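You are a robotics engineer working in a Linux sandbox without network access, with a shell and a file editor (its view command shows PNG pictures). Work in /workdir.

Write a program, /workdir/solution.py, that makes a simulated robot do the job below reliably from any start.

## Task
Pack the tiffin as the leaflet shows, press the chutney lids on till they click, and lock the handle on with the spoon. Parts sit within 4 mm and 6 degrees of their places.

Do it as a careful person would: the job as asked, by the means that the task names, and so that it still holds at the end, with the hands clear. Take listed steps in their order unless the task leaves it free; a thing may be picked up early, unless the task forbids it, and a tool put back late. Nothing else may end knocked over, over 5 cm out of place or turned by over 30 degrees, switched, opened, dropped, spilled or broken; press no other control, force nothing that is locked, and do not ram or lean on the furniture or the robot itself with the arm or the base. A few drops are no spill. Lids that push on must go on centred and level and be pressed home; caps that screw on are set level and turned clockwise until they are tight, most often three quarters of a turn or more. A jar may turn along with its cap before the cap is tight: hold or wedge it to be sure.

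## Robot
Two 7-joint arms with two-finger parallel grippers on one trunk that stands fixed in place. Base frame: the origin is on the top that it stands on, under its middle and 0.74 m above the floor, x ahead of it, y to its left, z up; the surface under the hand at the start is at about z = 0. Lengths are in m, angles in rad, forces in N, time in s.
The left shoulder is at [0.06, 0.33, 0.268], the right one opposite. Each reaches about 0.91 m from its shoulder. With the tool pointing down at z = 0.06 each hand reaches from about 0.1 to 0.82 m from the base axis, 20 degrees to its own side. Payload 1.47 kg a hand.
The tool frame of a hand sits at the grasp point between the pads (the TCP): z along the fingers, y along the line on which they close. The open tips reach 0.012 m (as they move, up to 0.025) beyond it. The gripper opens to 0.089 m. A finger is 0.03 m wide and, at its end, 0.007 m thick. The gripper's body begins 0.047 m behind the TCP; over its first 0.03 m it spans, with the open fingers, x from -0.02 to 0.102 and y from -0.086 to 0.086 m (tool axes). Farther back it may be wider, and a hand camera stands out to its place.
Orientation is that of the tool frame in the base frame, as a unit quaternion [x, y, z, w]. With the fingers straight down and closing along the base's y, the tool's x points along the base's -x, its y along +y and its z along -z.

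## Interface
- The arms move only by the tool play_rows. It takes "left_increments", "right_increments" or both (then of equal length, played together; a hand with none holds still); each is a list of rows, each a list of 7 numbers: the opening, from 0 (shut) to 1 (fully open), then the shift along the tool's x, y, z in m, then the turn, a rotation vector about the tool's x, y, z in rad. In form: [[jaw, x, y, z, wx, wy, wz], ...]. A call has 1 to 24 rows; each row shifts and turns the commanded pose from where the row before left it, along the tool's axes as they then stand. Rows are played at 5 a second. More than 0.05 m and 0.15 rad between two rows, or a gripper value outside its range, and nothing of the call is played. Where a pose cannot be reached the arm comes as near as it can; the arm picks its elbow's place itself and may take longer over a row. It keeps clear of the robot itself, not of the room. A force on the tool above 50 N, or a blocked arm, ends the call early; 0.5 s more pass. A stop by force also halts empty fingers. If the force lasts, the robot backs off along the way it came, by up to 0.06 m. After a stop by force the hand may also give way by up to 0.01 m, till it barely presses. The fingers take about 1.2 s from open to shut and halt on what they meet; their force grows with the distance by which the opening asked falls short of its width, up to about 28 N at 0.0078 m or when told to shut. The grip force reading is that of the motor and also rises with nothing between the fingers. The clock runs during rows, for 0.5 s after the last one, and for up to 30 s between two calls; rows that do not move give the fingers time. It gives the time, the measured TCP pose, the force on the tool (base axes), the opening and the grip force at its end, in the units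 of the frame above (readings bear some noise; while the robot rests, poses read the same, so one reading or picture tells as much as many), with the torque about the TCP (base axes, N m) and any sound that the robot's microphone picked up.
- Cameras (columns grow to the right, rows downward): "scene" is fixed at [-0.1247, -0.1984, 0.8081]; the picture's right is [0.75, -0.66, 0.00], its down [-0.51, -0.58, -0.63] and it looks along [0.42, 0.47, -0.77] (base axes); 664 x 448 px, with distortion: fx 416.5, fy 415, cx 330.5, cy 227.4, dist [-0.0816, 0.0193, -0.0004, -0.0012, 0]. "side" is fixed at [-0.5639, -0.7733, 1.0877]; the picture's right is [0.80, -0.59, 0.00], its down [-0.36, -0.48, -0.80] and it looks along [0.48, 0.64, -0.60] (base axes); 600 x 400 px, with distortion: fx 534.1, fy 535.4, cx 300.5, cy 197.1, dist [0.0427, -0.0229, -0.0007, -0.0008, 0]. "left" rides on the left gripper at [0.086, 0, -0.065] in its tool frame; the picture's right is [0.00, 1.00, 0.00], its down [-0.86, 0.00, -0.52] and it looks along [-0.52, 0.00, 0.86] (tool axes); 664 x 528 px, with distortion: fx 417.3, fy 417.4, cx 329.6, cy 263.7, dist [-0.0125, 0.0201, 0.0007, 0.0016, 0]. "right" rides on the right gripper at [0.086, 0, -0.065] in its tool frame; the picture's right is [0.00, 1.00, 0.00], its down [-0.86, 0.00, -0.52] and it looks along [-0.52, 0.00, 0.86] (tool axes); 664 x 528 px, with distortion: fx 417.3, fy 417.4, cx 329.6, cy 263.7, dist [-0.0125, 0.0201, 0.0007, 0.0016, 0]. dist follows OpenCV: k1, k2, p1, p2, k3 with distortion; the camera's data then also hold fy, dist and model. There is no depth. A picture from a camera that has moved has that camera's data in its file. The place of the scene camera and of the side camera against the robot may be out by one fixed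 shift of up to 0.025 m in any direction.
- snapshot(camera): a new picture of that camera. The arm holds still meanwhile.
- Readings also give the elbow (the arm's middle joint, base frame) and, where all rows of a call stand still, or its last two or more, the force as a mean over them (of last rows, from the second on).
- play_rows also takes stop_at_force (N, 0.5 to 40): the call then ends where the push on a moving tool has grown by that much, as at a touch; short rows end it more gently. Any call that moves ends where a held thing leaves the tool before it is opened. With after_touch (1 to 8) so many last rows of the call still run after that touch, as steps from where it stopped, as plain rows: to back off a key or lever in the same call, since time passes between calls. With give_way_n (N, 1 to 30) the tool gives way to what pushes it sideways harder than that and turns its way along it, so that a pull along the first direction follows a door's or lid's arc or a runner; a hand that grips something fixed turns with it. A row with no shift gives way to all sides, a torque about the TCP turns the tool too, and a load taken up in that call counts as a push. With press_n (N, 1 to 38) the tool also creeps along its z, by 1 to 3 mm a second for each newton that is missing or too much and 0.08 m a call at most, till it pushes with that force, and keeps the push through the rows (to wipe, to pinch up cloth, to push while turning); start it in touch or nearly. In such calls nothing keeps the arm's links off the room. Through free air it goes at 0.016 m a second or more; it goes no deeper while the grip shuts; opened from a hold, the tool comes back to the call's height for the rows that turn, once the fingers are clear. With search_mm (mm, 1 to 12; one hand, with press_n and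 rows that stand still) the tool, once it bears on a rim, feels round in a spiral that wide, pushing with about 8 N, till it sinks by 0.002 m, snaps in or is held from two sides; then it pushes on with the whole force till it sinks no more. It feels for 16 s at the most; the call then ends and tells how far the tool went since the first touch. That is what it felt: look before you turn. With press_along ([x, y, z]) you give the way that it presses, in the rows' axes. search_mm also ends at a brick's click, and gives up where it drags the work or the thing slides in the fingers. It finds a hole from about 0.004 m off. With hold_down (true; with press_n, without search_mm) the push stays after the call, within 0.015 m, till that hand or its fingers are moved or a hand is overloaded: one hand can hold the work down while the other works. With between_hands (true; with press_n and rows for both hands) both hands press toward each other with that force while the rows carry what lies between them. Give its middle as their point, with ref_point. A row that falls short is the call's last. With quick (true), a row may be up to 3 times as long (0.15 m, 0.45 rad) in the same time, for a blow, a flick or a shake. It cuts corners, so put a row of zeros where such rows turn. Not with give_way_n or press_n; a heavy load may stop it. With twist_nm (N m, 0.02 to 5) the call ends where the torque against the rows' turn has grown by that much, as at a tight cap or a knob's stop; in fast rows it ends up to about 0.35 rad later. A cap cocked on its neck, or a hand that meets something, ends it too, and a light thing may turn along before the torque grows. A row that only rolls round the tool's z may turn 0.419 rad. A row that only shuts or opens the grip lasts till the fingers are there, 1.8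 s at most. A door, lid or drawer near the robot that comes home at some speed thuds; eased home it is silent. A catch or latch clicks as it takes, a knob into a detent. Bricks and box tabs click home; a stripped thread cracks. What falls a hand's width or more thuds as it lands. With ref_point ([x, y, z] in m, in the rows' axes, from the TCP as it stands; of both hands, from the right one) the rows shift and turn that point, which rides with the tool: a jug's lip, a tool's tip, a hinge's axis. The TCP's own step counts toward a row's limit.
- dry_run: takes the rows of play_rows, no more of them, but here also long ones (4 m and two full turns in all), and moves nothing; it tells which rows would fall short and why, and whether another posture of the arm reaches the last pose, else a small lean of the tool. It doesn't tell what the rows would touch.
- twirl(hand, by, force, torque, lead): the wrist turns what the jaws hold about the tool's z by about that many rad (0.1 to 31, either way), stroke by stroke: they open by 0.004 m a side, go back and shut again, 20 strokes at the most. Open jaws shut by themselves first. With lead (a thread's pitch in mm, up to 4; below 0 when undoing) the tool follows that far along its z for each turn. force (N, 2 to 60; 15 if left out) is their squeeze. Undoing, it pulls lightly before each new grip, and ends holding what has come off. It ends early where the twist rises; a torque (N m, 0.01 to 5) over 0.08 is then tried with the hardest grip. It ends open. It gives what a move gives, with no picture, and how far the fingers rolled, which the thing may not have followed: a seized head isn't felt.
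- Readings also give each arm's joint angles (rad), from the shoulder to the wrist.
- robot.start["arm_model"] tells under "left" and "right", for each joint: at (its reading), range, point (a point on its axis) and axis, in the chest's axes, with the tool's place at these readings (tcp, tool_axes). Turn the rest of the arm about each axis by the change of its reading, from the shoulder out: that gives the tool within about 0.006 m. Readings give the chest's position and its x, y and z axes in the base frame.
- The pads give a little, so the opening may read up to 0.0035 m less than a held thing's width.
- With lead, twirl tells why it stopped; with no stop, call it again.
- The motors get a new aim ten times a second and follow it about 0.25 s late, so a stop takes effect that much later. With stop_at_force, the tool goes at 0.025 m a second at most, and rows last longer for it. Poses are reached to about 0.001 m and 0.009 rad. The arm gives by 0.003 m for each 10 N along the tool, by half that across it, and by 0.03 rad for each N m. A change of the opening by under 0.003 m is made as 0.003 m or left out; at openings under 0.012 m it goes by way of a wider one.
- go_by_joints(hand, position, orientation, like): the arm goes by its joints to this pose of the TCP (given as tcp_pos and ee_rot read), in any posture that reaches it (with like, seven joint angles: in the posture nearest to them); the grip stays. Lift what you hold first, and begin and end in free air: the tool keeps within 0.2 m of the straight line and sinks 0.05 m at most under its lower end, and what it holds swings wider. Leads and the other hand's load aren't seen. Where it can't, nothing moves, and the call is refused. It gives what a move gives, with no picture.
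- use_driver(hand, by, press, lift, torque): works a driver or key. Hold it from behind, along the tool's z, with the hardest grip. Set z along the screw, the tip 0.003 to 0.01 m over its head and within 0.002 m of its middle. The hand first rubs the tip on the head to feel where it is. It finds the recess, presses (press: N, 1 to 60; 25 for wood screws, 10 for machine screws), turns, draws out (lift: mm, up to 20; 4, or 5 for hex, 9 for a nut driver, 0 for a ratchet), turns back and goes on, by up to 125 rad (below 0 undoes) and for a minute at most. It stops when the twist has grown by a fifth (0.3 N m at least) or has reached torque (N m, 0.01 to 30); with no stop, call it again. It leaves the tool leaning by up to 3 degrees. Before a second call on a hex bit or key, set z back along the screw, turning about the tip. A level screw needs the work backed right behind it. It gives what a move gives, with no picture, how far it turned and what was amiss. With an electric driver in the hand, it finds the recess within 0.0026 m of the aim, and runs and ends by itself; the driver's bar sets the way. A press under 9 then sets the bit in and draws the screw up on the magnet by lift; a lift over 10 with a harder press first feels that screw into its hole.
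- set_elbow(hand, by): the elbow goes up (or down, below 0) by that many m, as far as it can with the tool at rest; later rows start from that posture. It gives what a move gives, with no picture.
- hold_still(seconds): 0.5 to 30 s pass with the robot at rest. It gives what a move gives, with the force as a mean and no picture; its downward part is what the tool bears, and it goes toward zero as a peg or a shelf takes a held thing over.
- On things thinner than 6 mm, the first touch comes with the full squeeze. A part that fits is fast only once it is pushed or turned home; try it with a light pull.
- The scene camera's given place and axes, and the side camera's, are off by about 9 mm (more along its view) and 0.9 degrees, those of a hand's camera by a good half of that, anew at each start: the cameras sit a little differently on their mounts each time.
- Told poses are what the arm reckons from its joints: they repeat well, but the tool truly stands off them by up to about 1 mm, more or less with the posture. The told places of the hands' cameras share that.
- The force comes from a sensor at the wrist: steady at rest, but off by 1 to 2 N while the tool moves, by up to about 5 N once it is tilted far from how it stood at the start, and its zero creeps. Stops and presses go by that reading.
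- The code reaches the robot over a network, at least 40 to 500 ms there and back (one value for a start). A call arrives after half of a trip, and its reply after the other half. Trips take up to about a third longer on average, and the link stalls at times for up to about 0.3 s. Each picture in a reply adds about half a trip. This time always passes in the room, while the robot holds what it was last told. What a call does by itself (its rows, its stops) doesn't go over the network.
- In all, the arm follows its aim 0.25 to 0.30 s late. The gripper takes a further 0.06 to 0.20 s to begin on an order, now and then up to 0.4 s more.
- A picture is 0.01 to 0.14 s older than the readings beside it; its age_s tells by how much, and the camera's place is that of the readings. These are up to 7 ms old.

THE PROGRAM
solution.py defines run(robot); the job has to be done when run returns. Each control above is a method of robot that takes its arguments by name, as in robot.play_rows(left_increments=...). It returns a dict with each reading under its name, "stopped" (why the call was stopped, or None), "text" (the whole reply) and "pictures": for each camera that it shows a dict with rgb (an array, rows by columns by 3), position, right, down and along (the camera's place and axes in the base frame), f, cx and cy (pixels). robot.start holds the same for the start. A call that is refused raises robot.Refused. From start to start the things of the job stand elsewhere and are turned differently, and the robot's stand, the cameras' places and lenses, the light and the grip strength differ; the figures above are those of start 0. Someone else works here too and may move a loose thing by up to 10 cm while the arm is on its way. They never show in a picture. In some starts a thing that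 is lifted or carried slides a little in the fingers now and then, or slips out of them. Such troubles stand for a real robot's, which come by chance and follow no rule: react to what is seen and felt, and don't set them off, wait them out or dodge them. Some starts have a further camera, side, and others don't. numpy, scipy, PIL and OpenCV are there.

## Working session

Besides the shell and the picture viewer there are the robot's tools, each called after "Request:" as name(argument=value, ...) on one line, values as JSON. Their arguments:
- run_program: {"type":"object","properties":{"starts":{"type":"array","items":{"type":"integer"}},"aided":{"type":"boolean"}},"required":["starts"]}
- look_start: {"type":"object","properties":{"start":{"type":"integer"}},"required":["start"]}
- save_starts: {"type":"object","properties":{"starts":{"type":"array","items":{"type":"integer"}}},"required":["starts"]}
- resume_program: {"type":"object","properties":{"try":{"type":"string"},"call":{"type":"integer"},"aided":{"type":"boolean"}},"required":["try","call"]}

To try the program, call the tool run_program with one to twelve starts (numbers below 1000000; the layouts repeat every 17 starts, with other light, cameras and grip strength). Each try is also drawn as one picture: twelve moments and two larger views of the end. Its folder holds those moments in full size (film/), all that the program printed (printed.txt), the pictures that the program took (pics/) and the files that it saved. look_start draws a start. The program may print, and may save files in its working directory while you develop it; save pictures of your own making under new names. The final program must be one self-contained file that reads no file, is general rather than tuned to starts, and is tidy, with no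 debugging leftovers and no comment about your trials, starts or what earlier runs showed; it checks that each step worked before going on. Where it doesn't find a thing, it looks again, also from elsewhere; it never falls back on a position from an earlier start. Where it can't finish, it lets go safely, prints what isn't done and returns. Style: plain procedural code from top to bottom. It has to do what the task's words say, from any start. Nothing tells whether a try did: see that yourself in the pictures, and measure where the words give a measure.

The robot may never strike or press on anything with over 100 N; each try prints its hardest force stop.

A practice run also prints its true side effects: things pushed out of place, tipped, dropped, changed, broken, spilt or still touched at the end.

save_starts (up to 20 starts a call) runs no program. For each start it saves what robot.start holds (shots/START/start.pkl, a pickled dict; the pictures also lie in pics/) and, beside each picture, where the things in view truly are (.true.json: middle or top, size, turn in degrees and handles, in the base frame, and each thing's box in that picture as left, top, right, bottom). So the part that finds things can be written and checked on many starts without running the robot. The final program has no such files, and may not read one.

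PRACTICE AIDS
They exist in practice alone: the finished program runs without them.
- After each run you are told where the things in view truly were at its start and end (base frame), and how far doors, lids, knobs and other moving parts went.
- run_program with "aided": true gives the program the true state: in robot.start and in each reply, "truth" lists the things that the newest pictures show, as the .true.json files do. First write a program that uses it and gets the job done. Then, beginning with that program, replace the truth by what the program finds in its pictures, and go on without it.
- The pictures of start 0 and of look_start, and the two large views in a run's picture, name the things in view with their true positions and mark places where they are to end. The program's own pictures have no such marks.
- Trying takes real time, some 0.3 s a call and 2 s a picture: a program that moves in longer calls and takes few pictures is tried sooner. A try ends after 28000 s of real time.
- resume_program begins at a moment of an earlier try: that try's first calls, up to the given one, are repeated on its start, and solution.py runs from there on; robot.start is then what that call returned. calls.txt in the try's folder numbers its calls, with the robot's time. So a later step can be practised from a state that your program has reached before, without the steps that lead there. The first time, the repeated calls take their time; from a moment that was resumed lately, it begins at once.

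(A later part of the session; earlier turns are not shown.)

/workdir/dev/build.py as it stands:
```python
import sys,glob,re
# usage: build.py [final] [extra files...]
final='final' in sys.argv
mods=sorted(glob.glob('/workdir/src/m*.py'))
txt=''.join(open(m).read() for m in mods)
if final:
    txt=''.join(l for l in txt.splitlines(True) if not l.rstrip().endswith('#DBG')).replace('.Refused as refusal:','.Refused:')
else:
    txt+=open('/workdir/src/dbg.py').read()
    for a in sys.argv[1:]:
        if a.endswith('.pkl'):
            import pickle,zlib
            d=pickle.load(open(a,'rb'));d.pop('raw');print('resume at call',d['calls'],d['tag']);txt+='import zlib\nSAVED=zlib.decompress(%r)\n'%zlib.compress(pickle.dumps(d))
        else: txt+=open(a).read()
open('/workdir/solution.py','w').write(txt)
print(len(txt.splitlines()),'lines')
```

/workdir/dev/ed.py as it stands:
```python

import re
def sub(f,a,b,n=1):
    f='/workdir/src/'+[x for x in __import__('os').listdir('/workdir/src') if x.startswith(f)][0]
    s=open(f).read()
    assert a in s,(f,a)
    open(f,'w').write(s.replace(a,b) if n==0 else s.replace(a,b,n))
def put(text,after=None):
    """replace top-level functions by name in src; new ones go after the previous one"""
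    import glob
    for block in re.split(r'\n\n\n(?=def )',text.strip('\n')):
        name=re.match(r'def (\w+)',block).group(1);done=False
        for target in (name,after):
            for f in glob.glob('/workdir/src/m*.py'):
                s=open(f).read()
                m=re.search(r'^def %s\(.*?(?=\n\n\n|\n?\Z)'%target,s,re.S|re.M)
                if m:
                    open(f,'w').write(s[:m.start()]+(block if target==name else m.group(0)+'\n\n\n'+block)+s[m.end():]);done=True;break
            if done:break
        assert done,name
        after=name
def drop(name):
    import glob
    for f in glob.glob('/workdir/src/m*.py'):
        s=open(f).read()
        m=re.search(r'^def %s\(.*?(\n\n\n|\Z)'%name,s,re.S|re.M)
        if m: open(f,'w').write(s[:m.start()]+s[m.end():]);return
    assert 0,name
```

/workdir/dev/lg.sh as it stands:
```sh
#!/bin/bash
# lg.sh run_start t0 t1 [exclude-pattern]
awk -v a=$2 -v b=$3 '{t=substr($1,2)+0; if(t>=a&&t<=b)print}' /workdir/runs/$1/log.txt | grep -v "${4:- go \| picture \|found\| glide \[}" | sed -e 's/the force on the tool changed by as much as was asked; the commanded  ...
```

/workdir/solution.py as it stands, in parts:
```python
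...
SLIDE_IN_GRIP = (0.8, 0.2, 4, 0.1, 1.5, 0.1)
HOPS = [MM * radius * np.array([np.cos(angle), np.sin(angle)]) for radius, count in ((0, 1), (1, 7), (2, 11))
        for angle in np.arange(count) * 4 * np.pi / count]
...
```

```bash
cd /workdir && dev/lg.sh 039_start21 1010 1036 " go \|picture"; dev/lg.sh 039_start21 1238 1280 " go \|picture" | head -30; grep -h "lowered .* lid" runs/039_start{17,22,27,31}/log.txt | sed 's/  */ /g' | cut -c1-120
```

```text
[1010.2] glide [128.8 113.7 147.4] [ 0.6 -0.2 -0.5 0.3 -2.4 -0.6] [-0.6 -0.7 -0.2] 0.0448
[1011.3] glide [128.8 113.7 144.4] [ 0.5 -0.4 -0.4 0.3 -2.4 -0.6] [-1.1 -0.6 -0.4] 0.0448
[1012.4] glide [128.5 114. 141.4] [ 0.8 0.2 0.1 0.3 -2.4 -0.6] [-0.9 -0.5 -0.4] 0.0448
[1015.7] glide [128.7 114.3 116.4] [ 0.8 0.2 0.5 0.3 -2.4 -0.6] [-1. -0.6 -0.3] 0.0448
[1016.8] glide [128.8 114.5 113.4] [ 1.1 0.3 0.5 0. 0.5 -0.6] [-0.8 -0.7 -0.4] 0.0448
[1017.9] glide [128.9 114.7 110.4] [ 0.8 0.4 0.4 0.3 -2.4 -0.6] [-0.8 -0.8 -0.3] 0.0448
[1020.5] said play_rows stopped in row 9 (right hand): FORCE
[1020.5] glide stop [-0.2 -0.9 9.6] [-0.6 -0.8 0. ]
[1020.5] lowered red lid [0. 0.] 6.1 at [-0. 0.1] lead [0.2 0.9] [-0.6 -0.8 0. ] [0.11, -0.12, 0.0]
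[1022.4] glide [128.9 114.7 117.5] [ 1. 0.5 -0.1 0.3 -2.4 -0.6] [-0.7 -0.9 -0.5] 0.0448
[1023.5] glide [130. 114.7 114.5] [ 1.3 0.1 -0.3 0.3 -2.4 -0.6] [-0.7 -0.9 -0.1] 0.0448
[1024.6] glide [129.8 114.9 113.4] [ 1.4 0.1 -0.2 0.3 -2.4 -0.6] [-0.7 -0.9 -0.3] 0.0448
[1025.7] glide [129.8 115. 110.4] [ 0.5 0.6 -0.1 0.3 -2.4 -0.6] [-0.9 -0.8 -0.3] 0.0448
[1028.0] said play_rows stopped in row 7 (right hand): FORCE
[1028.0] glide stop [-0.8 -0.2 10.5] [-0.6 -0.8 -0.2]
[1028.0] lowered red lid [1. 0.] 7.0 at [0.5 0.7] lead [0.3 0.9] [-0.6 -0.8 -0.2] [0.13, -0.08, 0.01]
[1029.9] glide [129.8 114.9 118.4] [ 0.8 0.4 0.1 0.3 -2.4 -0.6] [-0.5 -0.8 -0.4] 0.0448
[1031.0] glide [128.9 115.6 115.4] [ 0.2 0. -0. 0.3 -2.4 -0.6] [-0.7 -0.9 -0.3] 0.0448
[1032.1] glide [128.7 115.2 113.4] [ 0.6 0.7 0.2 0.3 -2.4 -0.6] [-0.8 -0.7 -0.3] 0.0448
[1033.2] glide [129. 115.3 110.4] [ 1.4 0.3 0.3 0.3 -2.4 -0.6] [-0.7 -0.6 0. ] 0.0448
[1035.6] said play_rows stopped in row 8 (right hand): FORCE
[1035.6] glide stop [ 0.1 -1.6 10. ] [-0.7 -0.9 0.3]
[1035.6] lowered red lid [-0.2 1. ] 6.5 at [0.1 0.5] lead [0.2 1.1] [-0.7 -0.9 0.3] [0.13, -0.12, 0.01]
[1238.4] glide [129.2 111.9 113.3] [ 0.2 -0.2 -0.8 0.2 -1.1 -0.6] [-0.7 -0.9 -0.3] 0.0448
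[1239.5] glide [128.9 111.9 110.3] [ 0.2 0.3 -0.7 0.2 -1.1 -0.6] [-0.7 -0.7 -0.3] 0.0448
[1243.6] said play_rows stopped in row 16 (right hand): FORCE
[1243.6] glide stop [-0.6 0.2 5.5] [-0.8 -0.7 0.5]
[1243.6] lowered red lid [-0.2 -1. ] 2.0 at [-0.7 -0.5] lead [0.2 0.2] [-0.8 -0.7 0.5] [0.13, -0.11, 0.0]
[1250.8] glide [129. 111.9 217.5] [-0.3 0.3 -0.2 0.2 -1.1 -0.6] [-0.7 -0.8 -0.4] 0.05
[1253.4] route right 0 1
[1266.4] glide [128.9 113.6 115.4] [ 0.1 0.1 -1.1 -4. -0.5 -0.9] [-0.6 -0.6 -0.1] 0.0
[1270.2] said play_rows stopped in row 14 (right hand): FORCE
[1270.2] glide stop [0.1 0.1 4.5] [-0.7 -0.8 0.7]
[1270.2] touch [0.1 0.1 1.5] 3.141592653589793
[1270.2] press [0. 0. 0.] [0. 0. 0.] [-0. -0. -0.]
[1271.3] press [ 0. -0.9 2.7] [ 0.1 0.5 -0.2] [-0. -0. -0.]
[1272.4] press [ 0.1 -1.1 6.2] [ 0.1 0.5 -0.5] [0.1 0.1 0. ]
[1273.5] press [ 0.1 -0.5 8.8] [ 0.1 0.7 -0.6] [0.3 0.2 0. ]
[1274.6] press [ 0.3 -0.3 13.1] [ 0. 0.7 -0.9] [0.6 0.2 0. ]
[1275.8] press [ 0.5 -0.1 16.4] [-0.1 0.7 -1. ] [0.9 0.4 0. ]
[1276.9] press [-0.9 0.9 19. ] [ 0. 0.4 -1.3] [ 1.1 0.3 -0.1]
[1278.0] press [ 0.1 2. 21.2] [ 0.2 -0.6 -1.6] [1.4 0.7 0. ]
[1279.1] said play_rows heard: snap
[1279.1] press [ 0.6 1. 24. ] [-0.2 -0.4 -2.4] [1.4 0.5 0. ]
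[938.3] lowered red lid [0. 0.] 1.0 at [0.2 0.5] lead [-0.1 -0.6] [-0.2 0.2 0.3] [-0.03, 0.01, 0.0]
[1081.6] lowered green lid [0. 0.] 0.9 at [0.7 0.4] lead [ 0.3 -0.5] [-0.1 0. -0.1] [0.0, 0.0, -0.01]
[1175.9] lowered green lid [0. 0.] 1.8 at [ 0. -0.1] lead [-0.9 -0.2] [-0.3 -0.1 -0.1] [0.03, -0.02, 0.02]
[917.7] lowered red lid [0. 0.] 6.4 at [-0.3 -0. ] lead [ 0.1 -0. ] [ 0.4 -0.4 -0.3] [0.07, 0.08, 0.01]
[924.2] lowered red lid [1. 0.] 7.1 at [ 0.9 -0.2] lead [-0.1 -0. ] [ 0.6 -0.4 0. ] [0.04, 0.12, 0.01]
[931.0] lowered red lid [-0.2 1. ] 6.7 at [-0.5 1. ] lead [ 0.7 -0.2] [ 0.6 -0.4 -0.1] [0.02, 0.08, 0.0]
[939.4] lowered red lid [-0.9 -0.4] 2.0 at [-1.1 -0.2] lead [ 0.4 -0.1] [ 0.6 -0.6 0.3] [0.07, 0.1, 0.01]
[1042.3] lowered green lid [0. 0.] 2.3 at [ 0.1 -0.3] lead [-0.4 0.1] [ 0.1 -0.5 0.1] [0.06, 0.03, 0.02]
[1015.1] lowered red lid [0. 0.] 1.6 at [ 0.2 -0.1] lead [0.2 0.7] [-0.1 -0.1 1.4] [0.02, 0.02, 0.02]
[1151.6] lowered green lid [0. 0.] 1.9 at [ 0. -0.] lead [-0.3 0.1] [-0.2 0.2 1. ] [-0.01, 0.0, 0.01]
[953.8] lowered red lid [0. 0.] 7.8 at [-0.3 0.6] lead [ 0.2 -0.7] [-0.6 -0.1 0.5] [0.0, -0.08, -0.01]
[962.0] lowered red lid [1. 0.] 3.0 at [ 1. -0.2] lead [ 0.3 -0.9] [-0.5 0.2 1.3] [-0.05, -0.04, -0.01]
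[1108.6] lowered green lid [0. 0.] 7.0 at [0.1 0.6] lead [ 0.2 -1. ] [ 0.2 -0.1 1.1] [-0.03, 0.04, -0.03]
[1117.0] lowered green lid [1. 0.] 2.8 at [ 0.9 -0.1] lead [ 0.5 -0.9] [ 0. -0.1 1.6] [-0.02, 0.02, -0.01]
```

```bash
cd /workdir && cat > /tmp/e.py <<'E'
exec(open('dev/ed.py').read())
sub('m8','((0, 1), (1, 7), (2, 11))','((0, 1), (0.8, 5), (1.5, 9), (2.2, 9))')
E
python3 /tmp/e.py; python3 dev/build.py; python3 -m pyflakes solution.py 2>/dev/null | head; timeout 500 python3 dev/t_lay.py 5 7
```

```text
1823 lines
5 6 s r:1.9/4 r:2.6/2 r:2.6/2 l:1.8/2 r:1.5/1 r:1.1/1 r:1.8/1 ? l:1.1/1 l:2.2/2 l:2.8/1 l:3.0/1 l:3.1/1 l:1.1/1 l:0.6/1 r:1.0/1
7 7 s r:1.0/1 r:2.7/2 l:3.0/2 l:0.9/1 l:1.1/1 l:1.1/1 l:1.5/6 ? l:0.9/1 l:4.1/1 r3:5.9/4 l:3.4/1 l:4.3/2 l:1.3/1 l:0.7/1 r:1.2/2
```

Request:
run_program(starts=[35,36,37,40,41,42,43,45], aided=true)

```text
start 35: the program ran to its end; ended at 2138 s after 1141 calls; force stops 0; side effects: none; picture: runs/042_start35/film.png
truly, at the start (base frame, m): tiffin carrier middle [0.249, 0.307, 0.09], turned -83.0 degrees; two-part tiffin tin middle [0.197, 0.485, 0.025], turned 16.0 degrees; two-part tiffin tin middle [0.236, 0.679, 0.025], turned -130.0 degrees; four-part tiffin tin middle [0.459, 0.606, 0.025], turned -98.0 degrees; shallow tiffin cover middle [0.435, 0.398, 0.009], turned -108.0 degrees; carrying handle middle [0.441, 0.237, 0.025], turned 4.0 degrees; locking spoon middle [0.433, 0.0, 0.019], turned -89.0 degrees; cheela roll middle [0.236, 0.155, 0.015], turned -23.0 degrees; cheela roll middle [0.215, 0.098, 0.015], turned -18.0 degrees; laddu middle [0.165, 0.054, 0.019], turned 69.0 degrees; laddu middle [0.143, -0.004, 0.019], turned 139.0 degrees; laddu middle [0.223, 0.032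, 0.019], turned -151.0 degrees; laddu middle [0.201, -0.026, 0.019], turned -81.0 degrees; mint chutney pot middle [0.555, 0.045, 0.014], turned -1.0 degrees; tomato chutney pot middle [0.495, -0.065, 0.014], turned 173.0 degrees; chutney pot lid middle [0.36, -0.053, 0.005], turned -92.0 degrees
truly, at the end (base frame, m): tiffin carrier middle [0.248, 0.306, 0.09], turned -83.0 degrees; two-part tiffin tin middle [0.248, 0.306, 0.073], turned -83.0 degrees; two-part tiffin tin middle [0.248, 0.305, 0.029], turned -83.0 degrees; four-part tiffin tin middle [0.248, 0.305, 0.117], turned 98.0 degrees; shallow tiffin cover middle [0.247, 0.306, 0.145], turned 97.0 degrees; carrying handle middle [0.248, 0.305, 0.178], turned 97.0 degrees; locking spoon middle [0.251, 0.29, 0.161], turned -83.0 degrees; cheela roll middle [0.228, 0.302, 0.021], turned -83.0 degrees; cheela roll middle [0.267, 0.309, 0.021], turned 97.0 degrees; laddu middle [0.229, 0.279, 0.112], turned 164.0 degrees; laddu middle [0.266, 0.331, 0.112], turned 91.0 degrees; laddu middle [0.273, 0.284, 0.112], turned -58.0 degrees; laddu middle [0.222, 0.325, 0.112], turned -144.0 degrees; mint chutney pot middle [0.217, 0.304, 0.068], turned 111.0 degrees; chutney pot lid middle [0.217, 0.304, 0.08], turned -118.0 degrees; chutney pot lid middle [0.275, 0.309, 0.08], turned 175.0 degrees
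[1281] no way green lid
The tiffin is packed and locked.
{'FAILED': 1, 'search': 8, 'SHOVED': 5, 'lowered': 19, ' plan ': 30}
lower l [-0. 0. 0.]; 1roll r [147.7 -52.9 -6. ] y59.0; 1roll r [-1.3 0.4 0. ]; 2roll l [ 1.2 -1.4 0. ]; middle l [ 0. -0. -0.]; red pot l [337.6 168.8 -54. ]; red pot l [337.6 168.8 -54. ]; red pot r [-0.6 -0.2 0. ]; green pot l [-2.1 -0.5 0. ]; red lid l None; green lid l [-2.5 -3.5 -0. ]; green lid l [-2.5 -3.5 -0. ]; upper l [ 0.9 -1.1 0. ]; 1laddu l [ 1.4 1. -1.5] t35; 1laddu l [ 2.3 -0.2 -1.5] t35; 2laddu l [-0.4 -1.1 -1.5] t35; 3laddu l [ 0.3 -3.8 -1.5] t35; 3laddu l [ 0.6 -1.8 -1.5] t35; 4laddu l [ 4.2 0.1 -1.5] t35; 4laddu l [ 3.4 1.3 -1.5] t35; 4laddu l [ 2.2 0.4 -1.5] t35; cover l [-0.1 -1. -0. ]; handle l [ 1. -0.1 -0.5]; spoon l [0.5 1. 0.4]

start 36: the program ran to its end; ended at 2205 s after 1055 calls; force stops 0; side effects: none; picture: runs/042_start36/film.png
truly, at the start (base frame, m): tiffin carrier middle [0.257, 0.213, 0.09], turned 25.0 degrees; two-part tiffin tin middle [0.208, 0.401, 0.025], turned 80.0 degrees; two-part tiffin tin middle [0.222, 0.595, 0.025], turned 169.0 degrees; four-part tiffin tin middle [0.463, 0.555, 0.025], turned 17.0 degrees; shallow tiffin cover middle [0.449, 0.304, 0.009], turned -70.0 degrees; carrying handle middle [0.464, 0.159, 0.025], turned 0.0 degrees; locking spoon middle [0.446, -0.107, 0.019], turned -83.0 degrees; cheela roll middle [0.284, 0.056, 0.015], turned -2.0 degrees; cheela roll middle [0.284, -0.004, 0.015], turned 3.0 degrees; laddu middle [0.253, -0.063, 0.019], turned 90.0 degrees; laddu middle [0.253, -0.125, 0.019], turned 160.0 degrees; laddu middle [0.315, -0.063, 0.019], turned -130.0 degrees; laddu middle [0.315, -0.125, 0.019], turned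 -60.0 degrees; mint chutney pot middle [0.076, 0.159, 0.014], turned -172.0 degrees; tomato chutney pot middle [0.585, -0.074, 0.014], turned 130.0 degrees; chutney pot lid middle [0.618, -0.163, 0.005], turned 76.0 degrees
truly, at the end (base frame, m): tiffin carrier middle [0.256, 0.215, 0.09], turned 26.0 degrees; two-part tiffin tin middle [0.256, 0.214, 0.029], turned 26.0 degrees; two-part tiffin tin middle [0.256, 0.215, 0.073], turned -154.0 degrees; four-part tiffin tin middle [0.255, 0.214, 0.117], turned 27.0 degrees; shallow tiffin cover middle [0.256, 0.215, 0.145], turned 27.0 degrees; carrying handle middle [0.256, 0.214, 0.178], turned -154.0 degrees; locking spoon middle [0.272, 0.222, 0.161], turned 27.0 degrees; cheela roll middle [0.249, 0.231, 0.021], turned -154.0 degrees; cheela roll middle [0.265, 0.197, 0.021], turned 27.0 degrees; laddu middle [0.285, 0.205, 0.112], turned -95.0 degrees; laddu middle [0.247, 0.185, 0.112], turned 128.0 degrees; laddu middle [0.225, 0.223, 0.112], turned -157.0 degrees; laddu middle [0.266, 0.243, 0.112], turned -124.0 degrees; mint chutney pot middle [0.268, 0.188, 0.068], turned -41.0 degrees; tomato chutney pot middle [0.242, 0.239, 0.068], turned -159.0 degrees; chutney pot lid middle [0.268, 0.188, 0.08], turned -137.0 degrees
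The tiffin is packed and locked.
{'FAILED': 1, 'search': 4, 'SHOVED': 1, 'lowered': 17, ' plan ': 25}
lower l [-0. 0. 0.]; 1roll r [ -42.4 -171.4 -6. ] y-27.0; 1roll r [-0.1 -0.2 0. ]; 2roll r [-0.4 -0.7 0. ] y1.0; middle l [-0.5 1.3 -0. ]; red pot r [-0.8 0.6 0. ]; green pot r [0.3 0.8 0. ]; red lid r None; green lid r [-1. 0.3 -0. ]; upper l [-0.9 0.4 0. ] y1.0; 1laddu l [-3.4 0.1 -1.5] t35; 1laddu l [-0.7 -1.2 -1.5] t35; 2laddu l [ 0.3 -1.9 -1.5] t35; 3laddu l [-2.3 -3.5 -1.5] t35; 3laddu l [-2.4 -1.2 -1.5] t35; 4laddu l [ 1. 3. -1.5] t35; 4laddu l [-0.3 0.3 -1.5] t35; cover l [ 0. -0. -0.] y1.0; handle l [-0.4 -0.9 -0.5]; spoon l [ 1.7 -0.7 0.4] y1.0

start 37: the program ran to its end; ended at 526 s after 260 calls; force stops 0; side effects: none; picture: runs/042_start37/film.png
truly, at the start (base frame, m): tiffin carrier middle [0.295, 0.005, 0.09], turned -87.0 degrees; two-part tiffin tin middle [0.228, 0.185, 0.025], turned 71.0 degrees; two-part tiffin tin middle [0.217, 0.373, 0.025], turned 118.0 degrees; four-part tiffin tin middle [0.5, 0.365, 0.025], turned -94.0 degrees; shallow tiffin cover middle [0.436, 0.17, 0.009], turned -79.0 degrees; carrying handle middle [0.459, -0.034, 0.025], turned 2.0 degrees; locking spoon middle [0.489, -0.243, 0.019], turned -89.0 degrees; cheela roll middle [0.322, -0.167, 0.015], turned -1.0 degrees; cheela roll middle [0.323, -0.227, 0.015], turned 4.0 degrees; laddu middle [0.293, -0.287, 0.019], turned 91.0 degrees; laddu middle [0.293, -0.349, 0.019], turned 161.0 degrees; laddu middle [0.355, -0.286, 0.019], turned -129.0 degrees; laddu middle [0.355, -0.348, 0.019], turned -59.0 degrees; mint chutney pot middle [0.436, -0.15, 0.014], turned 88.0 degrees; tomato chutney pot middle [0.085, -0.205, 0.014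], turned -88.0 degrees; chutney pot lid middle [0.582, -0.243, 0.005], turned -152.0 degrees
truly, at the end (base frame, m): tiffin carrier middle [0.295, 0.005, 0.09], turned -88.0 degrees; two-part tiffin tin middle [0.228, 0.185, 0.025], turned 71.0 degrees; two-part tiffin tin middle [0.295, 0.006, 0.029], turned 92.0 degrees; four-part tiffin tin middle [0.5, 0.365, 0.025], turned -94.0 degrees; shallow tiffin cover middle [0.436, 0.17, 0.009], turned -79.0 degrees; carrying handle middle [0.459, -0.034, 0.025], turned 2.0 degrees; locking spoon middle [0.489, -0.243, 0.019], turned -89.0 degrees; cheela roll middle [0.314, 0.007, 0.021], turned 92.0 degrees; cheela roll middle [0.277, 0.006, 0.021], turned -88.0 degrees; laddu middle [0.293, -0.287, 0.019], turned 91.0 degrees; laddu middle [0.293, -0.349, 0.019], turned 161.0 degrees; laddu middle [0.355, -0.286, 0.019], turned -129.0 degrees; laddu middle [0.36, -0.34, 0.018], turned -55.0 degrees; mint chutney pot middle [0.436, -0.15, 0.014], turned 88.0 degrees; tomato chutney pot middle [0.085, -0.205, 0.014], turned -88.0 degrees; chutney pot lid middle [0.582, -0.243, 0.005], turned -152.0 degrees
Not in place: second roll, middle tin, red pot, green pot, red lid, green lid, upper tin, first laddu, second laddu, third laddu, fourth laddu, cover, handle, spoon
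{'FAILED': 1, 'search': 5, 'lowered': 2, ' plan ': 5}
lower l [-1. 0. 0.]; 1roll l [-1.3 0.1 0. ]; 2roll l [-1.6 1. 0. ]

start 40: the program ran to its end; ended at 2003 s after 1090 calls; force stops 0; side effects: none; picture: runs/042_start40/film.png
truly, at the start (base frame, m): tiffin carrier middle [0.302, 0.028, 0.09], turned -90.0 degrees; two-part tiffin tin middle [0.295, 0.191, 0.025], turned -83.0 degrees; two-part tiffin tin middle [0.221, 0.397, 0.025], turned 75.0 degrees; four-part tiffin tin middle [0.45, 0.295, 0.025], turned -87.0 degrees; shallow tiffin cover middle [0.449, 0.105, 0.009], turned -84.0 degrees; carrying handle middle [0.464, -0.041, 0.025], turned 0.0 degrees; locking spoon middle [0.493, -0.269, 0.019], turned -96.0 degrees; cheela roll middle [0.299, -0.133, 0.015], turned -2.0 degrees; cheela roll middle [0.299, -0.193, 0.015], turned 3.0 degrees; laddu middle [0.268, -0.252, 0.019], turned 90.0 degrees; laddu middle [0.268, -0.314, 0.019], turned 160.0 degrees; laddu middle [0.33, -0.252, 0.019], turned -130.0 degrees; laddu middle [0.33, -0.314, 0.019], turned -60.0 degrees; mint chutney pot middle [0.156, 0.0, 0.014], turned 48.0 degrees; tomato chutney pot middle [0.424, -0.21, 0.014], turned 34.0 degrees; chutney pot lid middle [0.603, -0.352, 0.005], turned 105.0 degrees
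truly, at the end (base frame, m): tiffin carrier middle [0.301, 0.028, 0.09], turned -88.0 degrees; two-part tiffin tin middle [0.301, 0.027, 0.073], turned -88.0 degrees; two-part tiffin tin middle [0.301, 0.027, 0.029], turned 92.0 degrees; four-part tiffin tin middle [0.3, 0.027, 0.117], turned -88.0 degrees; shallow tiffin cover middle [0.3, 0.027, 0.145], turned -88.0 degrees; carrying handle middle [0.301, 0.028, 0.178], turned -87.0 degrees; locking spoon middle [0.301, 0.011, 0.161], turned -89.0 degrees; cheela roll middle [0.282, 0.025, 0.021], turned -88.0 degrees; cheela roll middle [0.32, 0.027, 0.021], turned 92.0 degrees; laddu middle [0.278, 0.004, 0.112], turned 173.0 degrees; laddu middle [0.32, 0.051, 0.112], turned 91.0 degrees; laddu middle [0.324, 0.005, 0.112], turned -56.0 degrees; laddu middle [0.28, 0.046, 0.112], turned -67.0 degrees; tomato chutney pot middle [0.329, 0.029, 0.068], turned -32.0 degrees; chutney pot lid middle [0.272, 0.025, 0.08], turned -102.0 degrees; chute cover middle [0.304, -0.976, 0.027], turned -90.0 degrees
The tiffin is packed and locked.
{'left the tool': 2, 'SHOVED': 3, 'lowered': 19, ' plan ': 29}
lower l [1. 1. 0.]; 1roll l [1.3 1. 0. ]; 2roll l [1.7 1. 0. ]; middle l [ 0. 0. -0.] y1.0; red pot l [-0.5 -0.5 0. ]; green pot l [-0.5 1.5 0. ]; red lid l None; green lid r [ 1.5 -0.5 -0. ]; red lid r None; upper l [0. 0. 0.]; 1laddu l [-0.6 2.6 -1.5] t35; 1laddu l [-0.6 0.6 -1.5] t35; 2laddu r [-2.5 -3.6 -1.5] t39; 2laddu r [-2.4 0.4 -1.5] t39; 2laddu r [-2.4 1.4 -1.5] t39; 2laddu r [-1.4 0.4 -1.5] t39; 3laddu l [-0.7 -2.6 -1.5] t35; 4laddu l [ 3.6 1.5 -1.5] t35; 4laddu l [ 1.6 1.6 -1.5] t35; 4laddu l [ 1.6 -0.4 -1.5] t35; cover l [-0. -1. -0.]; handle l [ 1. 1. -0.5]; spoon r [ 1.3 -0.6 0.4] y-1.0

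start 41: the program ran to its end; ended at 2038 s after 1125 calls; force stops 0; side effects: none; picture: runs/042_start41/film.png
truly, at the start (base frame, m): tiffin carrier middle [0.294, -0.005, 0.09], turned -94.0 degrees; two-part tiffin tin middle [0.223, 0.166, 0.025], turned -107.0 degrees; two-part tiffin tin middle [0.306, 0.392, 0.025], turned 28.0 degrees; four-part tiffin tin middle [0.504, 0.359, 0.025], turned -87.0 degrees; shallow tiffin cover middle [0.432, 0.17, 0.009], turned -82.0 degrees; carrying handle middle [0.461, -0.025, 0.025], turned 4.0 degrees; locking spoon middle [0.511, -0.207, 0.019], turned -87.0 degrees; cheela roll middle [0.249, -0.174, 0.015], turned -6.0 degrees; cheela roll middle [0.245, -0.234, 0.015], turned -1.0 degrees; laddu middle [0.21, -0.29, 0.019], turned 86.0 degrees; laddu middle [0.206, -0.352, 0.019], turned 156.0 degrees; laddu middle [0.272, -0.294, 0.019], turned -134.0 degrees; laddu middle [0.268, -0.356, 0.019], turned -64.0 degrees; mint chutney pot middle [0.377, -0.206, 0.014], turned 87.0 degrees; tomato chutney pot middle [0.446, -0.14, 0.014], turned -43.0 degrees; chutney pot lid middle [0.361, -0.297, 0.005], turned 82.0 degrees
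truly, at the end (base frame, m): tiffin carrier middle [0.294, -0.005, 0.09], turned -92.0 degrees; two-part tiffin tin middle [0.295, -0.005, 0.029], turned -92.0 degrees; two-part tiffin tin middle [0.294, -0.005, 0.073], turned 87.0 degrees; four-part tiffin tin middle [0.294, -0.004, 0.117], turned 88.0 degrees; shallow tiffin cover middle [0.294, -0.005, 0.145], turned -92.0 degrees; carrying handle middle [0.294, -0.005, 0.178], turned -92.0 degrees; locking spoon middle [0.292, -0.02, 0.161], turned -93.0 degrees; cheela roll middle [0.313, -0.007, 0.021], turned 87.0 degrees; cheela roll middle [0.274, -0.005, 0.021], turned 88.0 degrees; laddu middle [0.273, 0.018, 0.112], turned 13.0 degrees; laddu middle [0.316, 0.016, 0.112], turned 51.0 degrees; laddu middle [0.272, -0.028, 0.112], turned -105.0 degrees; laddu middle [0.314, -0.029, 0.112], turned -5.0 degrees; mint chutney pot middle [0.266, -0.004, 0.068], turned -82.0 degrees; tomato chutney pot middle [0.321, -0.007, 0.068], turned -1.0 degrees; chutney pot lid middle [0.266, -0.004, 0.08], turned 34.0 degrees
The tiffin is packed and locked.
{'refused': 5, 'FAILED': 1, 'search': 8, 'SHOVED': 2, 'lowered': 16, ' plan ': 31}
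lower r [ 0. -0. 0.] y1.0; 1roll r [170.5 -58.1 -6. ] y86.0; 1roll r [1.3 0.1 0. ]; 2roll l [ 0.7 -1. 0. ] y1.0; middle l [ 0. -0. -0.] y-1.0; red pot l [ 0. -0.5 0. ]; green pot l [234.4 165.8 -54. ]; green pot l [-1. 0.4 0. ]; red lid r None; red lid r None; green lid r [-0. 0.5 -0. ]; upper l [-1. -0. 0.]; 1laddu l [ 0.3 -1.2 -1.5] t35; 2laddu l [-0.2 -0.8 -1.5] t35; 3laddu r [ 1.3 -1.7 -1.5] t35; 4laddu l [ 0.7 1.8 -1.5] t35; 4laddu l [ 0.7 1.8 -1.5] t35; 3laddu l [ 1.3 -1.7 -1.5] t35; 3laddu l [ 0.3 -1.7 -1.5] t35; cover l [ 0. -0. -0.]; handle l [ 0. -0. -0.5]; spoon r [-0.6 -1.5 0.4] y-1.0

start 42: the program ran to its end; ended at 2245 s after 1079 calls; force stops 0; side effects: none; picture: runs/042_start42/film.png
truly, at the start (base frame, m): tiffin carrier middle [0.279, 0.103, 0.09], turned 179.0 degrees; two-part tiffin tin middle [0.216, 0.269, 0.025], turned 24.0 degrees; two-part tiffin tin middle [0.318, 0.476, 0.025], turned 31.0 degrees; four-part tiffin tin middle [0.511, 0.455, 0.025], turned 4.0 degrees; shallow tiffin cover middle [0.434, 0.219, 0.009], turned -95.0 degrees; carrying handle middle [0.447, 0.069, 0.025], turned 2.0 degrees; locking spoon middle [0.432, -0.176, 0.019], turned -75.0 degrees; cheela roll middle [0.299, -0.033, 0.015], turned -2.0 degrees; cheela roll middle [0.299, -0.093, 0.015], turned 3.0 degrees; laddu middle [0.268, -0.152, 0.019], turned 90.0 degrees; laddu middle [0.268, -0.214, 0.019], turned 160.0 degrees; laddu middle [0.33, -0.152, 0.019], turned -130.0 degrees; laddu middle [0.33, -0.214, 0.019], turned -60.0 degrees; mint chutney pot middle [0.463, -0.018, 0.014], turned 101.0 degrees; tomato chutney pot middle [0.114, -0.112, 0.014], turned 87.0 degrees; chutney pot lid middle [0.555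, -0.243, 0.005], turned -139.0 degrees
truly, at the end (base frame, m): tiffin carrier middle [0.279, 0.105, 0.09], turned 179.0 degrees; two-part tiffin tin middle [0.279, 0.105, 0.029], turned -2.0 degrees; two-part tiffin tin middle [0.278, 0.106, 0.073], turned 179.0 degrees; four-part tiffin tin middle [0.278, 0.105, 0.117], turned -1.0 degrees; shallow tiffin cover middle [0.278, 0.106, 0.145], turned -1.0 degrees; carrying handle middle [0.279, 0.105, 0.178], turned 179.0 degrees; locking spoon middle [0.294, 0.104, 0.161], turned -1.0 degrees; cheela roll middle [0.278, 0.084, 0.021], turned -2.0 degrees; cheela roll middle [0.28, 0.124, 0.021], turned 178.0 degrees; laddu middle [0.253, 0.085, 0.112], turned -7.0 degrees; laddu middle [0.301, 0.083, 0.112], turned -37.0 degrees; laddu middle [0.254, 0.129, 0.112], turned 155.0 degrees; laddu middle [0.299, 0.126, 0.112], turned -152.0 degrees; mint chutney pot middle [0.277, 0.077, 0.068], turned 54.0 degrees; tomato chutney pot middle [0.279, 0.133, 0.068], turned -5.0 degrees; chutney pot lid middle [0.277, 0.077, 0.08], turned 160.0 degrees
The tiffin is packed and locked.
{'search': 4, 'SHOVED': 3, 'lowered': 17, ' plan ': 29}
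lower r [1. 0. 0.] y-0.0; 1roll r [ 1.4 -0.9 0. ]; 2roll r [ 0.7 -2. 0. ]; middle l [ 1. 0. -44.]; middle l [-1. -0. -0.]; red pot l [0.5 0.5 0. ]; green pot l [-2.5 -0.5 0. ]; red lid r None; green lid r [-2.5 -0.5 -0. ]; red lid r None; upper l [-1. -0. 0.] y-0.0; 1laddu l [-3.4 0.3 -1.5] t35; 1laddu l [-2.4 -0.7 -1.5] t35; 2laddu l [-2.6 -1.4 -1.5] t35; 2laddu l [-2.6 0.6 -1.5] t35; 2laddu l [-2.7 2.6 -1.5] t35; 2laddu l [-3.6 1.5 -1.5] t35; 3laddu l [-3.4 0.6 -1.5] t35; 3laddu l [-4.4 -0.5 -1.5] t35; 3laddu l [-3.4 0.6 -1.5] t35; 4laddu l [-0.6 0.4 -1.5] t35; cover l [-1. 1. -0.]; handle l [ 0. 0. -0.5]; spoon r [-0.7 -0.7 0.4]

start 43: the program ran to its end; ended at 1799 s after 1003 calls; force stops 0; side effects: none; picture: runs/042_start43/film.png
truly, at the start (base frame, m): tiffin carrier middle [0.224, 0.083, 0.09], turned -176.0 degrees; two-part tiffin tin middle [0.222, 0.272, 0.025], turned -180.0 degrees; two-part tiffin tin middle [0.169, 0.456, 0.025], turned -175.0 degrees; four-part tiffin tin middle [0.454, 0.375, 0.025], turned -106.0 degrees; shallow tiffin cover middle [0.464, 0.204, 0.009], turned -90.0 degrees; carrying handle middle [0.428, 0.062, 0.025], turned 14.0 degrees; locking spoon middle [0.497, -0.137, 0.019], turned -96.0 degrees; cheela roll middle [0.278, -0.059, 0.015], turned 0.0 degrees; cheela roll middle [0.28, -0.119, 0.015], turned 5.0 degrees; laddu middle [0.251, -0.179, 0.019], turned 92.0 degrees; laddu middle [0.253, -0.241, 0.019], turned 162.0 degrees; laddu middle [0.313, -0.177, 0.019], turned -128.0 degrees; laddu middle [0.315, -0.239, 0.019], turned -58.0 degrees; mint chutney pot middle [0.398, -0.102, 0.014], turned 84.0 degrees; tomato chutney pot middle [0.425, -0.241, 0.014], turned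 131.0 degrees; chutney pot lid middle [0.561, -0.245, 0.005], turned -52.0 degrees
truly, at the end (base frame, m): tiffin carrier middle [0.224, 0.084, 0.09], turned -176.0 degrees; two-part tiffin tin middle [0.224, 0.084, 0.073], turned -176.0 degrees; two-part tiffin tin middle [0.223, 0.084, 0.029], turned 4.0 degrees; four-part tiffin tin middle [0.224, 0.084, 0.117], turned 5.0 degrees; shallow tiffin cover middle [0.224, 0.085, 0.145], turned 4.0 degrees; carrying handle middle [0.223, 0.083, 0.178], turned -176.0 degrees; locking spoon middle [0.241, 0.085, 0.161], turned 4.0 degrees; cheela roll middle [0.22, 0.102, 0.021], turned -176.0 degrees; cheela roll middle [0.224, 0.065, 0.021], turned 4.0 degrees; laddu middle [0.249, 0.063, 0.112], turned 147.0 degrees; laddu middle [0.201, 0.105, 0.112], turned 67.0 degrees; laddu middle [0.204, 0.059, 0.112], turned -144.0 degrees; laddu middle [0.244, 0.109, 0.112], turned 116.0 degrees; mint chutney pot middle [0.226, 0.054, 0.068], turned -61.0 degrees; tomato chutney pot middle [0.222, 0.113, 0.068], turned -14.0 degrees; chutney pot lid middle [0.226, 0.054, 0.08], turned -108.0 degrees
The tiffin is packed and locked.
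{'SHOVED': 3, 'lowered': 18, ' plan ': 24}
lower l [0.1 1. 0. ]; 1roll l [-2. 0.1 0. ]; 2roll l [-0.9 1. 0. ] y-0.0; middle r [ 1. -0.1 -0. ]; red pot r [ 1. -0.5 0. ]; green pot r [ 1. -0.6 0. ]; red lid r None; red lid r None; green lid r [ 0.9 -1.6 -0. ]; upper l [0. 0. 0.] y1.0; 1laddu l [ 0.4 -2.5 -1.5] t35; 1laddu l [-0.4 0.5 -1.5] t35; 2laddu l [ 1.2 -2.6 -1.5] t35; 2laddu l [ 1.3 -1.6 -1.5] t35; 3laddu l [ 1.3 -2.5 -1.5] t35; 3laddu l [ 0.5 0.6 -1.5] t35; 4laddu l [ 1.5 -0.7 -1.5] t35; cover l [ 0.1 1. -0. ]; handle l [-1.1 -0.9 -0.5]; spoon r [ 1.3 -0.2 0.4]

start 45: the program ran to its end; ended at 2342 s after 1164 calls; force stops 0; side effects: none; picture: runs/042_start45/film.png
truly, at the start (base frame, m): tiffin carrier middle [0.291, 0.068, 0.09], turned -93.0 degrees; two-part tiffin tin middle [0.221, 0.261, 0.025], turned -78.0 degrees; two-part tiffin tin middle [0.214, 0.446, 0.025], turned 105.0 degrees; four-part tiffin tin middle [0.455, 0.369, 0.025], turned -82.0 degrees; shallow tiffin cover middle [0.443, 0.172, 0.009], turned -94.0 degrees; carrying handle middle [0.46, -0.014, 0.025], turned 5.0 degrees; locking spoon middle [0.462, -0.219, 0.019], turned -112.0 degrees; cheela roll middle [0.29, -0.091, 0.015], turned 0.0 degrees; cheela roll middle [0.292, -0.151, 0.015], turned 5.0 degrees; laddu middle [0.263, -0.211, 0.019], turned 92.0 degrees; laddu middle [0.265, -0.273, 0.019], turned 162.0 degrees; laddu middle [0.325, -0.209, 0.019], turned -128.0 degrees; laddu middle [0.327, -0.271, 0.019], turned -58.0 degrees; mint chutney pot middle [0.254, -0.351, 0.014], turned -76.0 degrees; tomato chutney pot middle [0.625, -0.219, 0.014], turned -40.0 degrees; chutney pot lid middle [0.094, -0.163, 0.005], turned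 -58.0 degrees
truly, at the end (base frame, m): tiffin carrier middle [0.289, 0.069, 0.09], turned -92.0 degrees; two-part tiffin tin middle [0.288, 0.07, 0.029], turned -93.0 degrees; two-part tiffin tin middle [0.288, 0.07, 0.073], turned 87.0 degrees; four-part tiffin tin middle [0.289, 0.07, 0.117], turned 88.0 degrees; shallow tiffin cover middle [0.289, 0.069, 0.145], turned 88.0 degrees; carrying handle middle [0.29, 0.07, 0.178], turned 87.0 degrees; locking spoon middle [0.289, 0.053, 0.161], turned -93.0 degrees; cheela roll middle [0.307, 0.069, 0.021], turned 87.0 degrees; cheela roll middle [0.269, 0.071, 0.021], turned 87.0 degrees; laddu middle [0.267, 0.048, 0.112], turned 145.0 degrees; laddu middle [0.313, 0.09, 0.112], turned -12.0 degrees; laddu middle [0.311, 0.047, 0.112], turned -64.0 degrees; laddu middle [0.268, 0.093, 0.112], turned -155.0 degrees; mint chutney pot middle [0.258, 0.074, 0.068], turned 54.0 degrees; tomato chutney pot middle [0.317, 0.07, 0.068], turned -84.0 degrees; chutney pot lid middle [0.258, 0.074, 0.08], turned -78.0 degrees
[1187] no way green lid
The tiffin is packed and locked.
{'SHOVED': 6, 'lowered': 30, ' plan ': 30}
lower r [-0.9 -1.1 0. ] y-1.0; 1roll r [ 0.1 -1. 0. ] y-1.0; 2roll r [-1. -0.1 0. ] y-1.0; middle l [-1. -0.1 -0. ]; red pot r [-2. -0.6 0. ]; green pot r [-0.9 -1.6 0. ]; red lid r None; red lid r None; green lid l [-2.9 -1.8 -0. ]; green lid l [-2.9 -1.8 -0. ]; upper l [ 0.1 -1. 0. ]; 1laddu l [ 0.7 3.2 -1.5] t35; 1laddu l [-1.2 2.1 -1.5] t35; 1laddu l [-1.1 0.1 -1.5] t35; 1laddu l [-1.2 1.1 -1.5] t35; 2laddu l [-3.9 -0.4 -1.5] t35; 2laddu l [-0.9 0.8 -1.5] t35; 3laddu l [-3.1 -1.3 -1.5] t35; 3laddu l [-0.2 0.9 -1.5] t35; 4laddu l [ 3.1 2.3 -1.5] t35; 4laddu l [ 0.1 1.1 -1.5] t35; cover l [ 0. 0. -0.];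 handle l [-1.1 0.9 -0.5]; spoon r [2.3 0.6 0.4] y-1.0; spoon r [0.3 0.6 0.4] y-1.0
```

```bash
cd /workdir && for s in 35 36 41; do t=$(grep FAILED runs/042_start$s/log.txt | head -1 | sed 's/\[\([0-9]*\).*/\1/'); echo "== $s"; dev/lg.sh 042_start$s $((t-27)) $((t-1)) " go \|picture\|route" | cut -c1-170; done; grep -h " grip 0.02[345]" runs/042_start*/log.txt | cut -c1-60
```

```text
== 35
[356.1] glide [222.7 96. 39.3] [ 0.2 -0.8 -0.4 2. -0.3 -1.4] [0.2 0.2 0. ] 0.0416
[356.1] pick miss [0.4 0.4 0. ]
[359.2] grip 0.0252 0.0255 1.3 [0. 0.1 0. ]
[360.0] glide [222.7 96. 45.3] [ 0.4 -0.4 -1.2 2. -0.3 -1.4] [ 0.2 0. -0.2] 0.0253
[369.8] glide [222.7 96. 226.3] [ 0.2 -0.4 0.6 2. -0.3 -1.4] [ 0.2 0.4 -0.1] 0.0248
[375.5] glide [269.1 300.7 226.3] [-0.3 -0.2 -0.1 -2.8 -0.2 -1.8] [0.1 0.1 0.1] 0.0248
[376.6] hold first roll -0.05 0.07 off grip [ -3.3 -0.2 0.1 -0. 111.8 -6.8] slid [ 0.1 0. -6.7 0.1 -3. 0.6] true [-147.9 52.8 -187.3] y58.9 t0/0 0.0248
[377.7] glide [269.1 300.7 229.3] [-0.2 -0.1 0. -1.3 -1.5 -1.8] [ 0.4 -0.3 0.6] 0.0248
[378.5] glide [269.1 300.7 229.3] [-0.2 -0.1 0.3 -2.8 -0.2 -1.8] [ 0.4 -0.2 0. ] 0.0248
[379.6] hold first roll -0.1 0.06 off grip [ -3.3 -0.2 0.1 -0. 111.8 -6.8] slid [-0.2 0. -8.8 -0. -0.5 0. ] true [-147.8 52.8 -189.9] y58.9 t0/0 0.0248
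== 36
[414.4] grip 0.0252 0.0248 2.2 [-0.1 -0.5 0.4]
[415.5] glide [275.8 56.4 45.9] [ 0.7 0.2 0. -4. 0.1 -1. ] [-0.3 -0.5 0.5] 0.024
[426.2] glide [275.8 56.4 226.3] [ 0.2 -0.1 -0.2 -4. 0.1 -1. ] [-0.3 -0.4 0.4] 0.024
[432.8] glide [255.7 233.3 226.3] [-0.2 -0.1 -0.1 -1.5 -2.4 2.1] [-0.1 -0.8 0.5] 0.024
[434.1] hold first roll -0.07 0.02 off grip [ -4.9 -0.1 -1.4 0. 42.1 -13.3] slid [-0.7 0. -8. -0. 29.3 0.1] true [ 42. 170.8 -186.9] y-27.3 t0/0 0.024
[435.7] glide [255.7 233.3 229.3] [-0.1 -0.2 0.1 -2. -0.4 2.1] [-0.2 -0.8 0.2] 0.024
[436.7] glide [255.7 233.3 229.3] [-0.2 -0.1 0.5 -1.5 -2.4 2.1] [-0.3 -0.9 0.3] 0.024
[438.0] hold first roll -0.09 0.04 off grip [ -4.9 -0.1 -1.4 0. 42.1 -13.3] slid [-0.6 0.1 -8.4 -0.1 29.9 0.2] true [ 42. 170.8 -189.5] y-27.3 t0/0 0.024
== 41
[322.7] glide [ 256.5 -175.1 74. ] [ 0.2 -0.2 1.6 -0. 0. -1. ] [ 0. -0.2 0.4] 0.0422
[325.9] glide [ 256.4 -175.3 40. ] [ 0.3 -0.9 0.5 -0. 0. -1. ] [0.1 0.1 0.4] 0.0422
[325.9] pick miss [0.3 0.7 0.5]
[328.7] grip 0.0252 0.0251 2.1 [0. 0. 0.4]
[329.5] glide [ 256.4 -175.3 46. ] [ 0.4 -0.4 0.7 -0. 0. -1. ] [-0.2 0.1 0.4] 0.0239
[339.1] glide [ 256.4 -175.3 226.3] [ 0.3 -0.1 0.6 -0. 0. -1. ] [-0.1 0. 0.4] 0.0239
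[343.3] glide [312.8 1.4 226.3] [ 0.1 -0.2 -0.2 1.4 1.4 -1. ] [0.2 0. 0.5] 0.0239
[344.4] hold first roll -0.01 0.08 off grip [ -4.2 0.6 -0.2 0. 35.7 -34.7] slid [ -0.9 0. -10.4 0. -27.4 0.9] true [ 169.4 -58.8 -186.5] y85.5 t0/0 0.0239
[345.4] glide [312.8 1.4 229.3] [ 0. 0.1 -0.3 1.4 1.4 -1. ] [0. 0. 0.3] 0.0239
[346.1] glide [312.8 1.4 229.3] [ 0. 0.1 -0.1 1.4 1.4 -1. ] [-0.1 0.1 0.4] 0.0239
[347.2] hold first roll -0.04 0.06 off grip [ -4.2 0.6 -0.2 0. 35.7 -34.7] slid [-1. -0.1 -6.3 0.1 1.7 0.4] true [ 169.2 -59.1 -189.5] y85.5 t0/0 0.0239
[359.2]  grip 0.0252 0.0255 1.3 [0.  0.1 0. ]
[467.6]  grip 0.0244 0.0244 1.8 [ 0.3 -0.2  0. ]
[583.0]  grip 0.0252 0.0253 2.9 [-0.6 -0.4 -0.1]
[414.4]  grip 0.0252 0.0248 2.2 [-0.1 -0.5  0.4]
[529.2]  grip 0.0244 0.0248 2.0 [-0.3 -0.3  0.8]
[615.5]  grip 0.0252 0.0252 0.5 [ 0.  -0.5  0.8]
[619.0]  grip 0.0244 0.024 2.3 [-0.3 -0.5  0.5]
[347.1]  grip 0.0252 0.0248 1.5 [-0.5  0.1 -0.2]
[427.9]  grip 0.0252 0.0252 1.4 [-0.5  0.   0.4]
[337.0]  grip 0.0252 0.0248 2.1 [0.3 0.1 0. ]
[412.8]  grip 0.0252 0.0252 1.6 [0.2 0.1 0. ]
[328.7]  grip 0.0252 0.0251 2.1 [0.  0.  0.4]
[424.3]  grip 0.0244 0.0251 2.1 [0.3 0.1 0.4]
[518.3]  grip 0.0252 0.0251 1.9 [-0.1 -0.2 -0.7]
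[367.0]  grip 0.0252 0.0252 1.8 [0.3 0.1 0.5]
[453.0]  grip 0.0252 0.0252 2.7 [-0.2 -0.2  0.7]
[328.0]  grip 0.0252 0.0248 2.4 [-0.4  0.2  0.7]
[403.3]  grip 0.0252 0.0248 2.6 [-0.2  0.1  0.6]
[400.9]  grip 0.0252 0.0252 3.1 [-0.2  0.2  0. ]
[497.2]  grip 0.0252 0.0252 3.3 [-0.1  0.4  0. ]
```

```bash
cd /workdir && t=$(grep FAILED runs/042_start37/log.txt | head -1 | sed 's/\[\([0-9]*\).*/\1/'); dev/lg.sh 042_start37 $((t-36)) 530 " go \|picture\|route" | cut -c1-190
```

```text
[438.9] glide [ 323.5 -226.3 226.3] [-0.4 -0.6 1.2 2. 0.1 0.3] [-0.8 0.3 -0.6] 0.0252
[443.7] glide [275.8 6.1 226.3] [-0.2 0. 0.2 0. -2.8 -1.7] [-1. 0.3 -0.5] 0.0252
[444.8] hold second roll 0.27 0.56 off grip [-1.6 -0.8 1.8 -0. 4.6 -2.8] slid [-0.7 0.4 -1. -0.2 16.2 0.7] true [-0.4 -0.1 0.3] y0.2 t0/0 0.0252
[444.8] track lower tin 0.94 moved [-0.1 0.2 0. 0. 0. 1.3] true [ 0.7 -0.1 0.3] y0.2 t0/0 hold second roll
[445.9] glide [276.1 6.1 226.3] [-0.2 0.2 0.2 0. -2.8 -0.3] [-1.1 0.5 -0.7] 0.0252
[452.7] glide [276.1 6.1 92.1] [ 0. 0.1 1.2 0. -2.8 -0.3] [-0.5 0.4 0.1] 0.0245
[453.9] hold second roll 0.02 0.12 off grip [-1.6 -0.8 1.8 -0. 4.6 -2.8] slid [-0.7 0.1 -3.5 -0.1 14.4 0. ] true [ -0.3 -1. -45.7] y0.2 t0/0 0.0245
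[460.9] glide [276.1 6.1 226.3] [ 0.1 0.3 0. 0. -2.8 -0.3] [-0.4 0.7 -0.3] 0.0245
[461.8] glide [276.1 6.1 226.3] [ 0.2 0.2 0.2 0. -2.8 -0.3] [-0.8 0.6 -0.5] 0.0245
[462.9] hold second roll -0.08 0.05 off grip [-1.6 -0.8 1.8 -0. 4.6 -2.8] slid [ -0.7 -0. -3. 0. -12.7 -0.1] true [ -0.5 -1.1 -180.8] y0.2 t0/0 0.0245
[464.1] glide [276.1 6.1 229.3] [ 0.4 0.1 0. 1.4 -1.4 -0.3] [-1.1 0.7 -0.3] 0.0245
[465.2] ! FAILED second roll [0.1 0.9 0.3] y0.2 t0/0
[475.1] glide [ 323.4 -226.1 89.4] [-1.2 -0.6 1.1 4.1 -3.9 0.2] [-0.6 0. 0.3] 0.0245
[484.2] glide [ 323.4 -226.1 49.4] [-1.2 -0.3 0.3 4.1 -3.9 0.2] [-1.2 0.1 0. ] 0.0245
[494.2] REBASE [-1.6 0.5 2.6]
[495.0] glide [ 323.4 -226.1 226.3] [ 0.9 0.1 0.6 4.1 -3.9 0.2] [-0.9 0.5 -0.1] 0.0303
[506.2] ! search second roll 0 0.76 [0.3052 0.0086 0.0097] [-1.9 -8.8 0.3] y0.6 t0/0
[506.2] ! search second roll 0 0.69 [0.277 0.0085 0.0097] [-2.5 0.1 0.3] y-0.4 t0/0
[516.5] track carrier 0.7 moved [-0.1 -0.2 0. -0. 0. -0.8] true [0.7 0.4 0.3] y0.4 t0/0 inspect
[516.5] track lower tin 0.95 moved [ 0.1 -0.2 0.3 -0. -0. 0.3] true [ 0.7 0.3 -0. ] y0.3 t0/0 inspect
[516.5] track first roll 0.73 moved [ 0. 0.1 -0. -0. -0. 5.8] true [ 1. -0.2 -0. ] y0.2 t0/0 inspect
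[516.5] ! second roll l seen [-2.3 1.4 -0.3] true [-1.6 1. 0. ] y0.0 t0/0
[516.5] plan second roll inf None None None False
```

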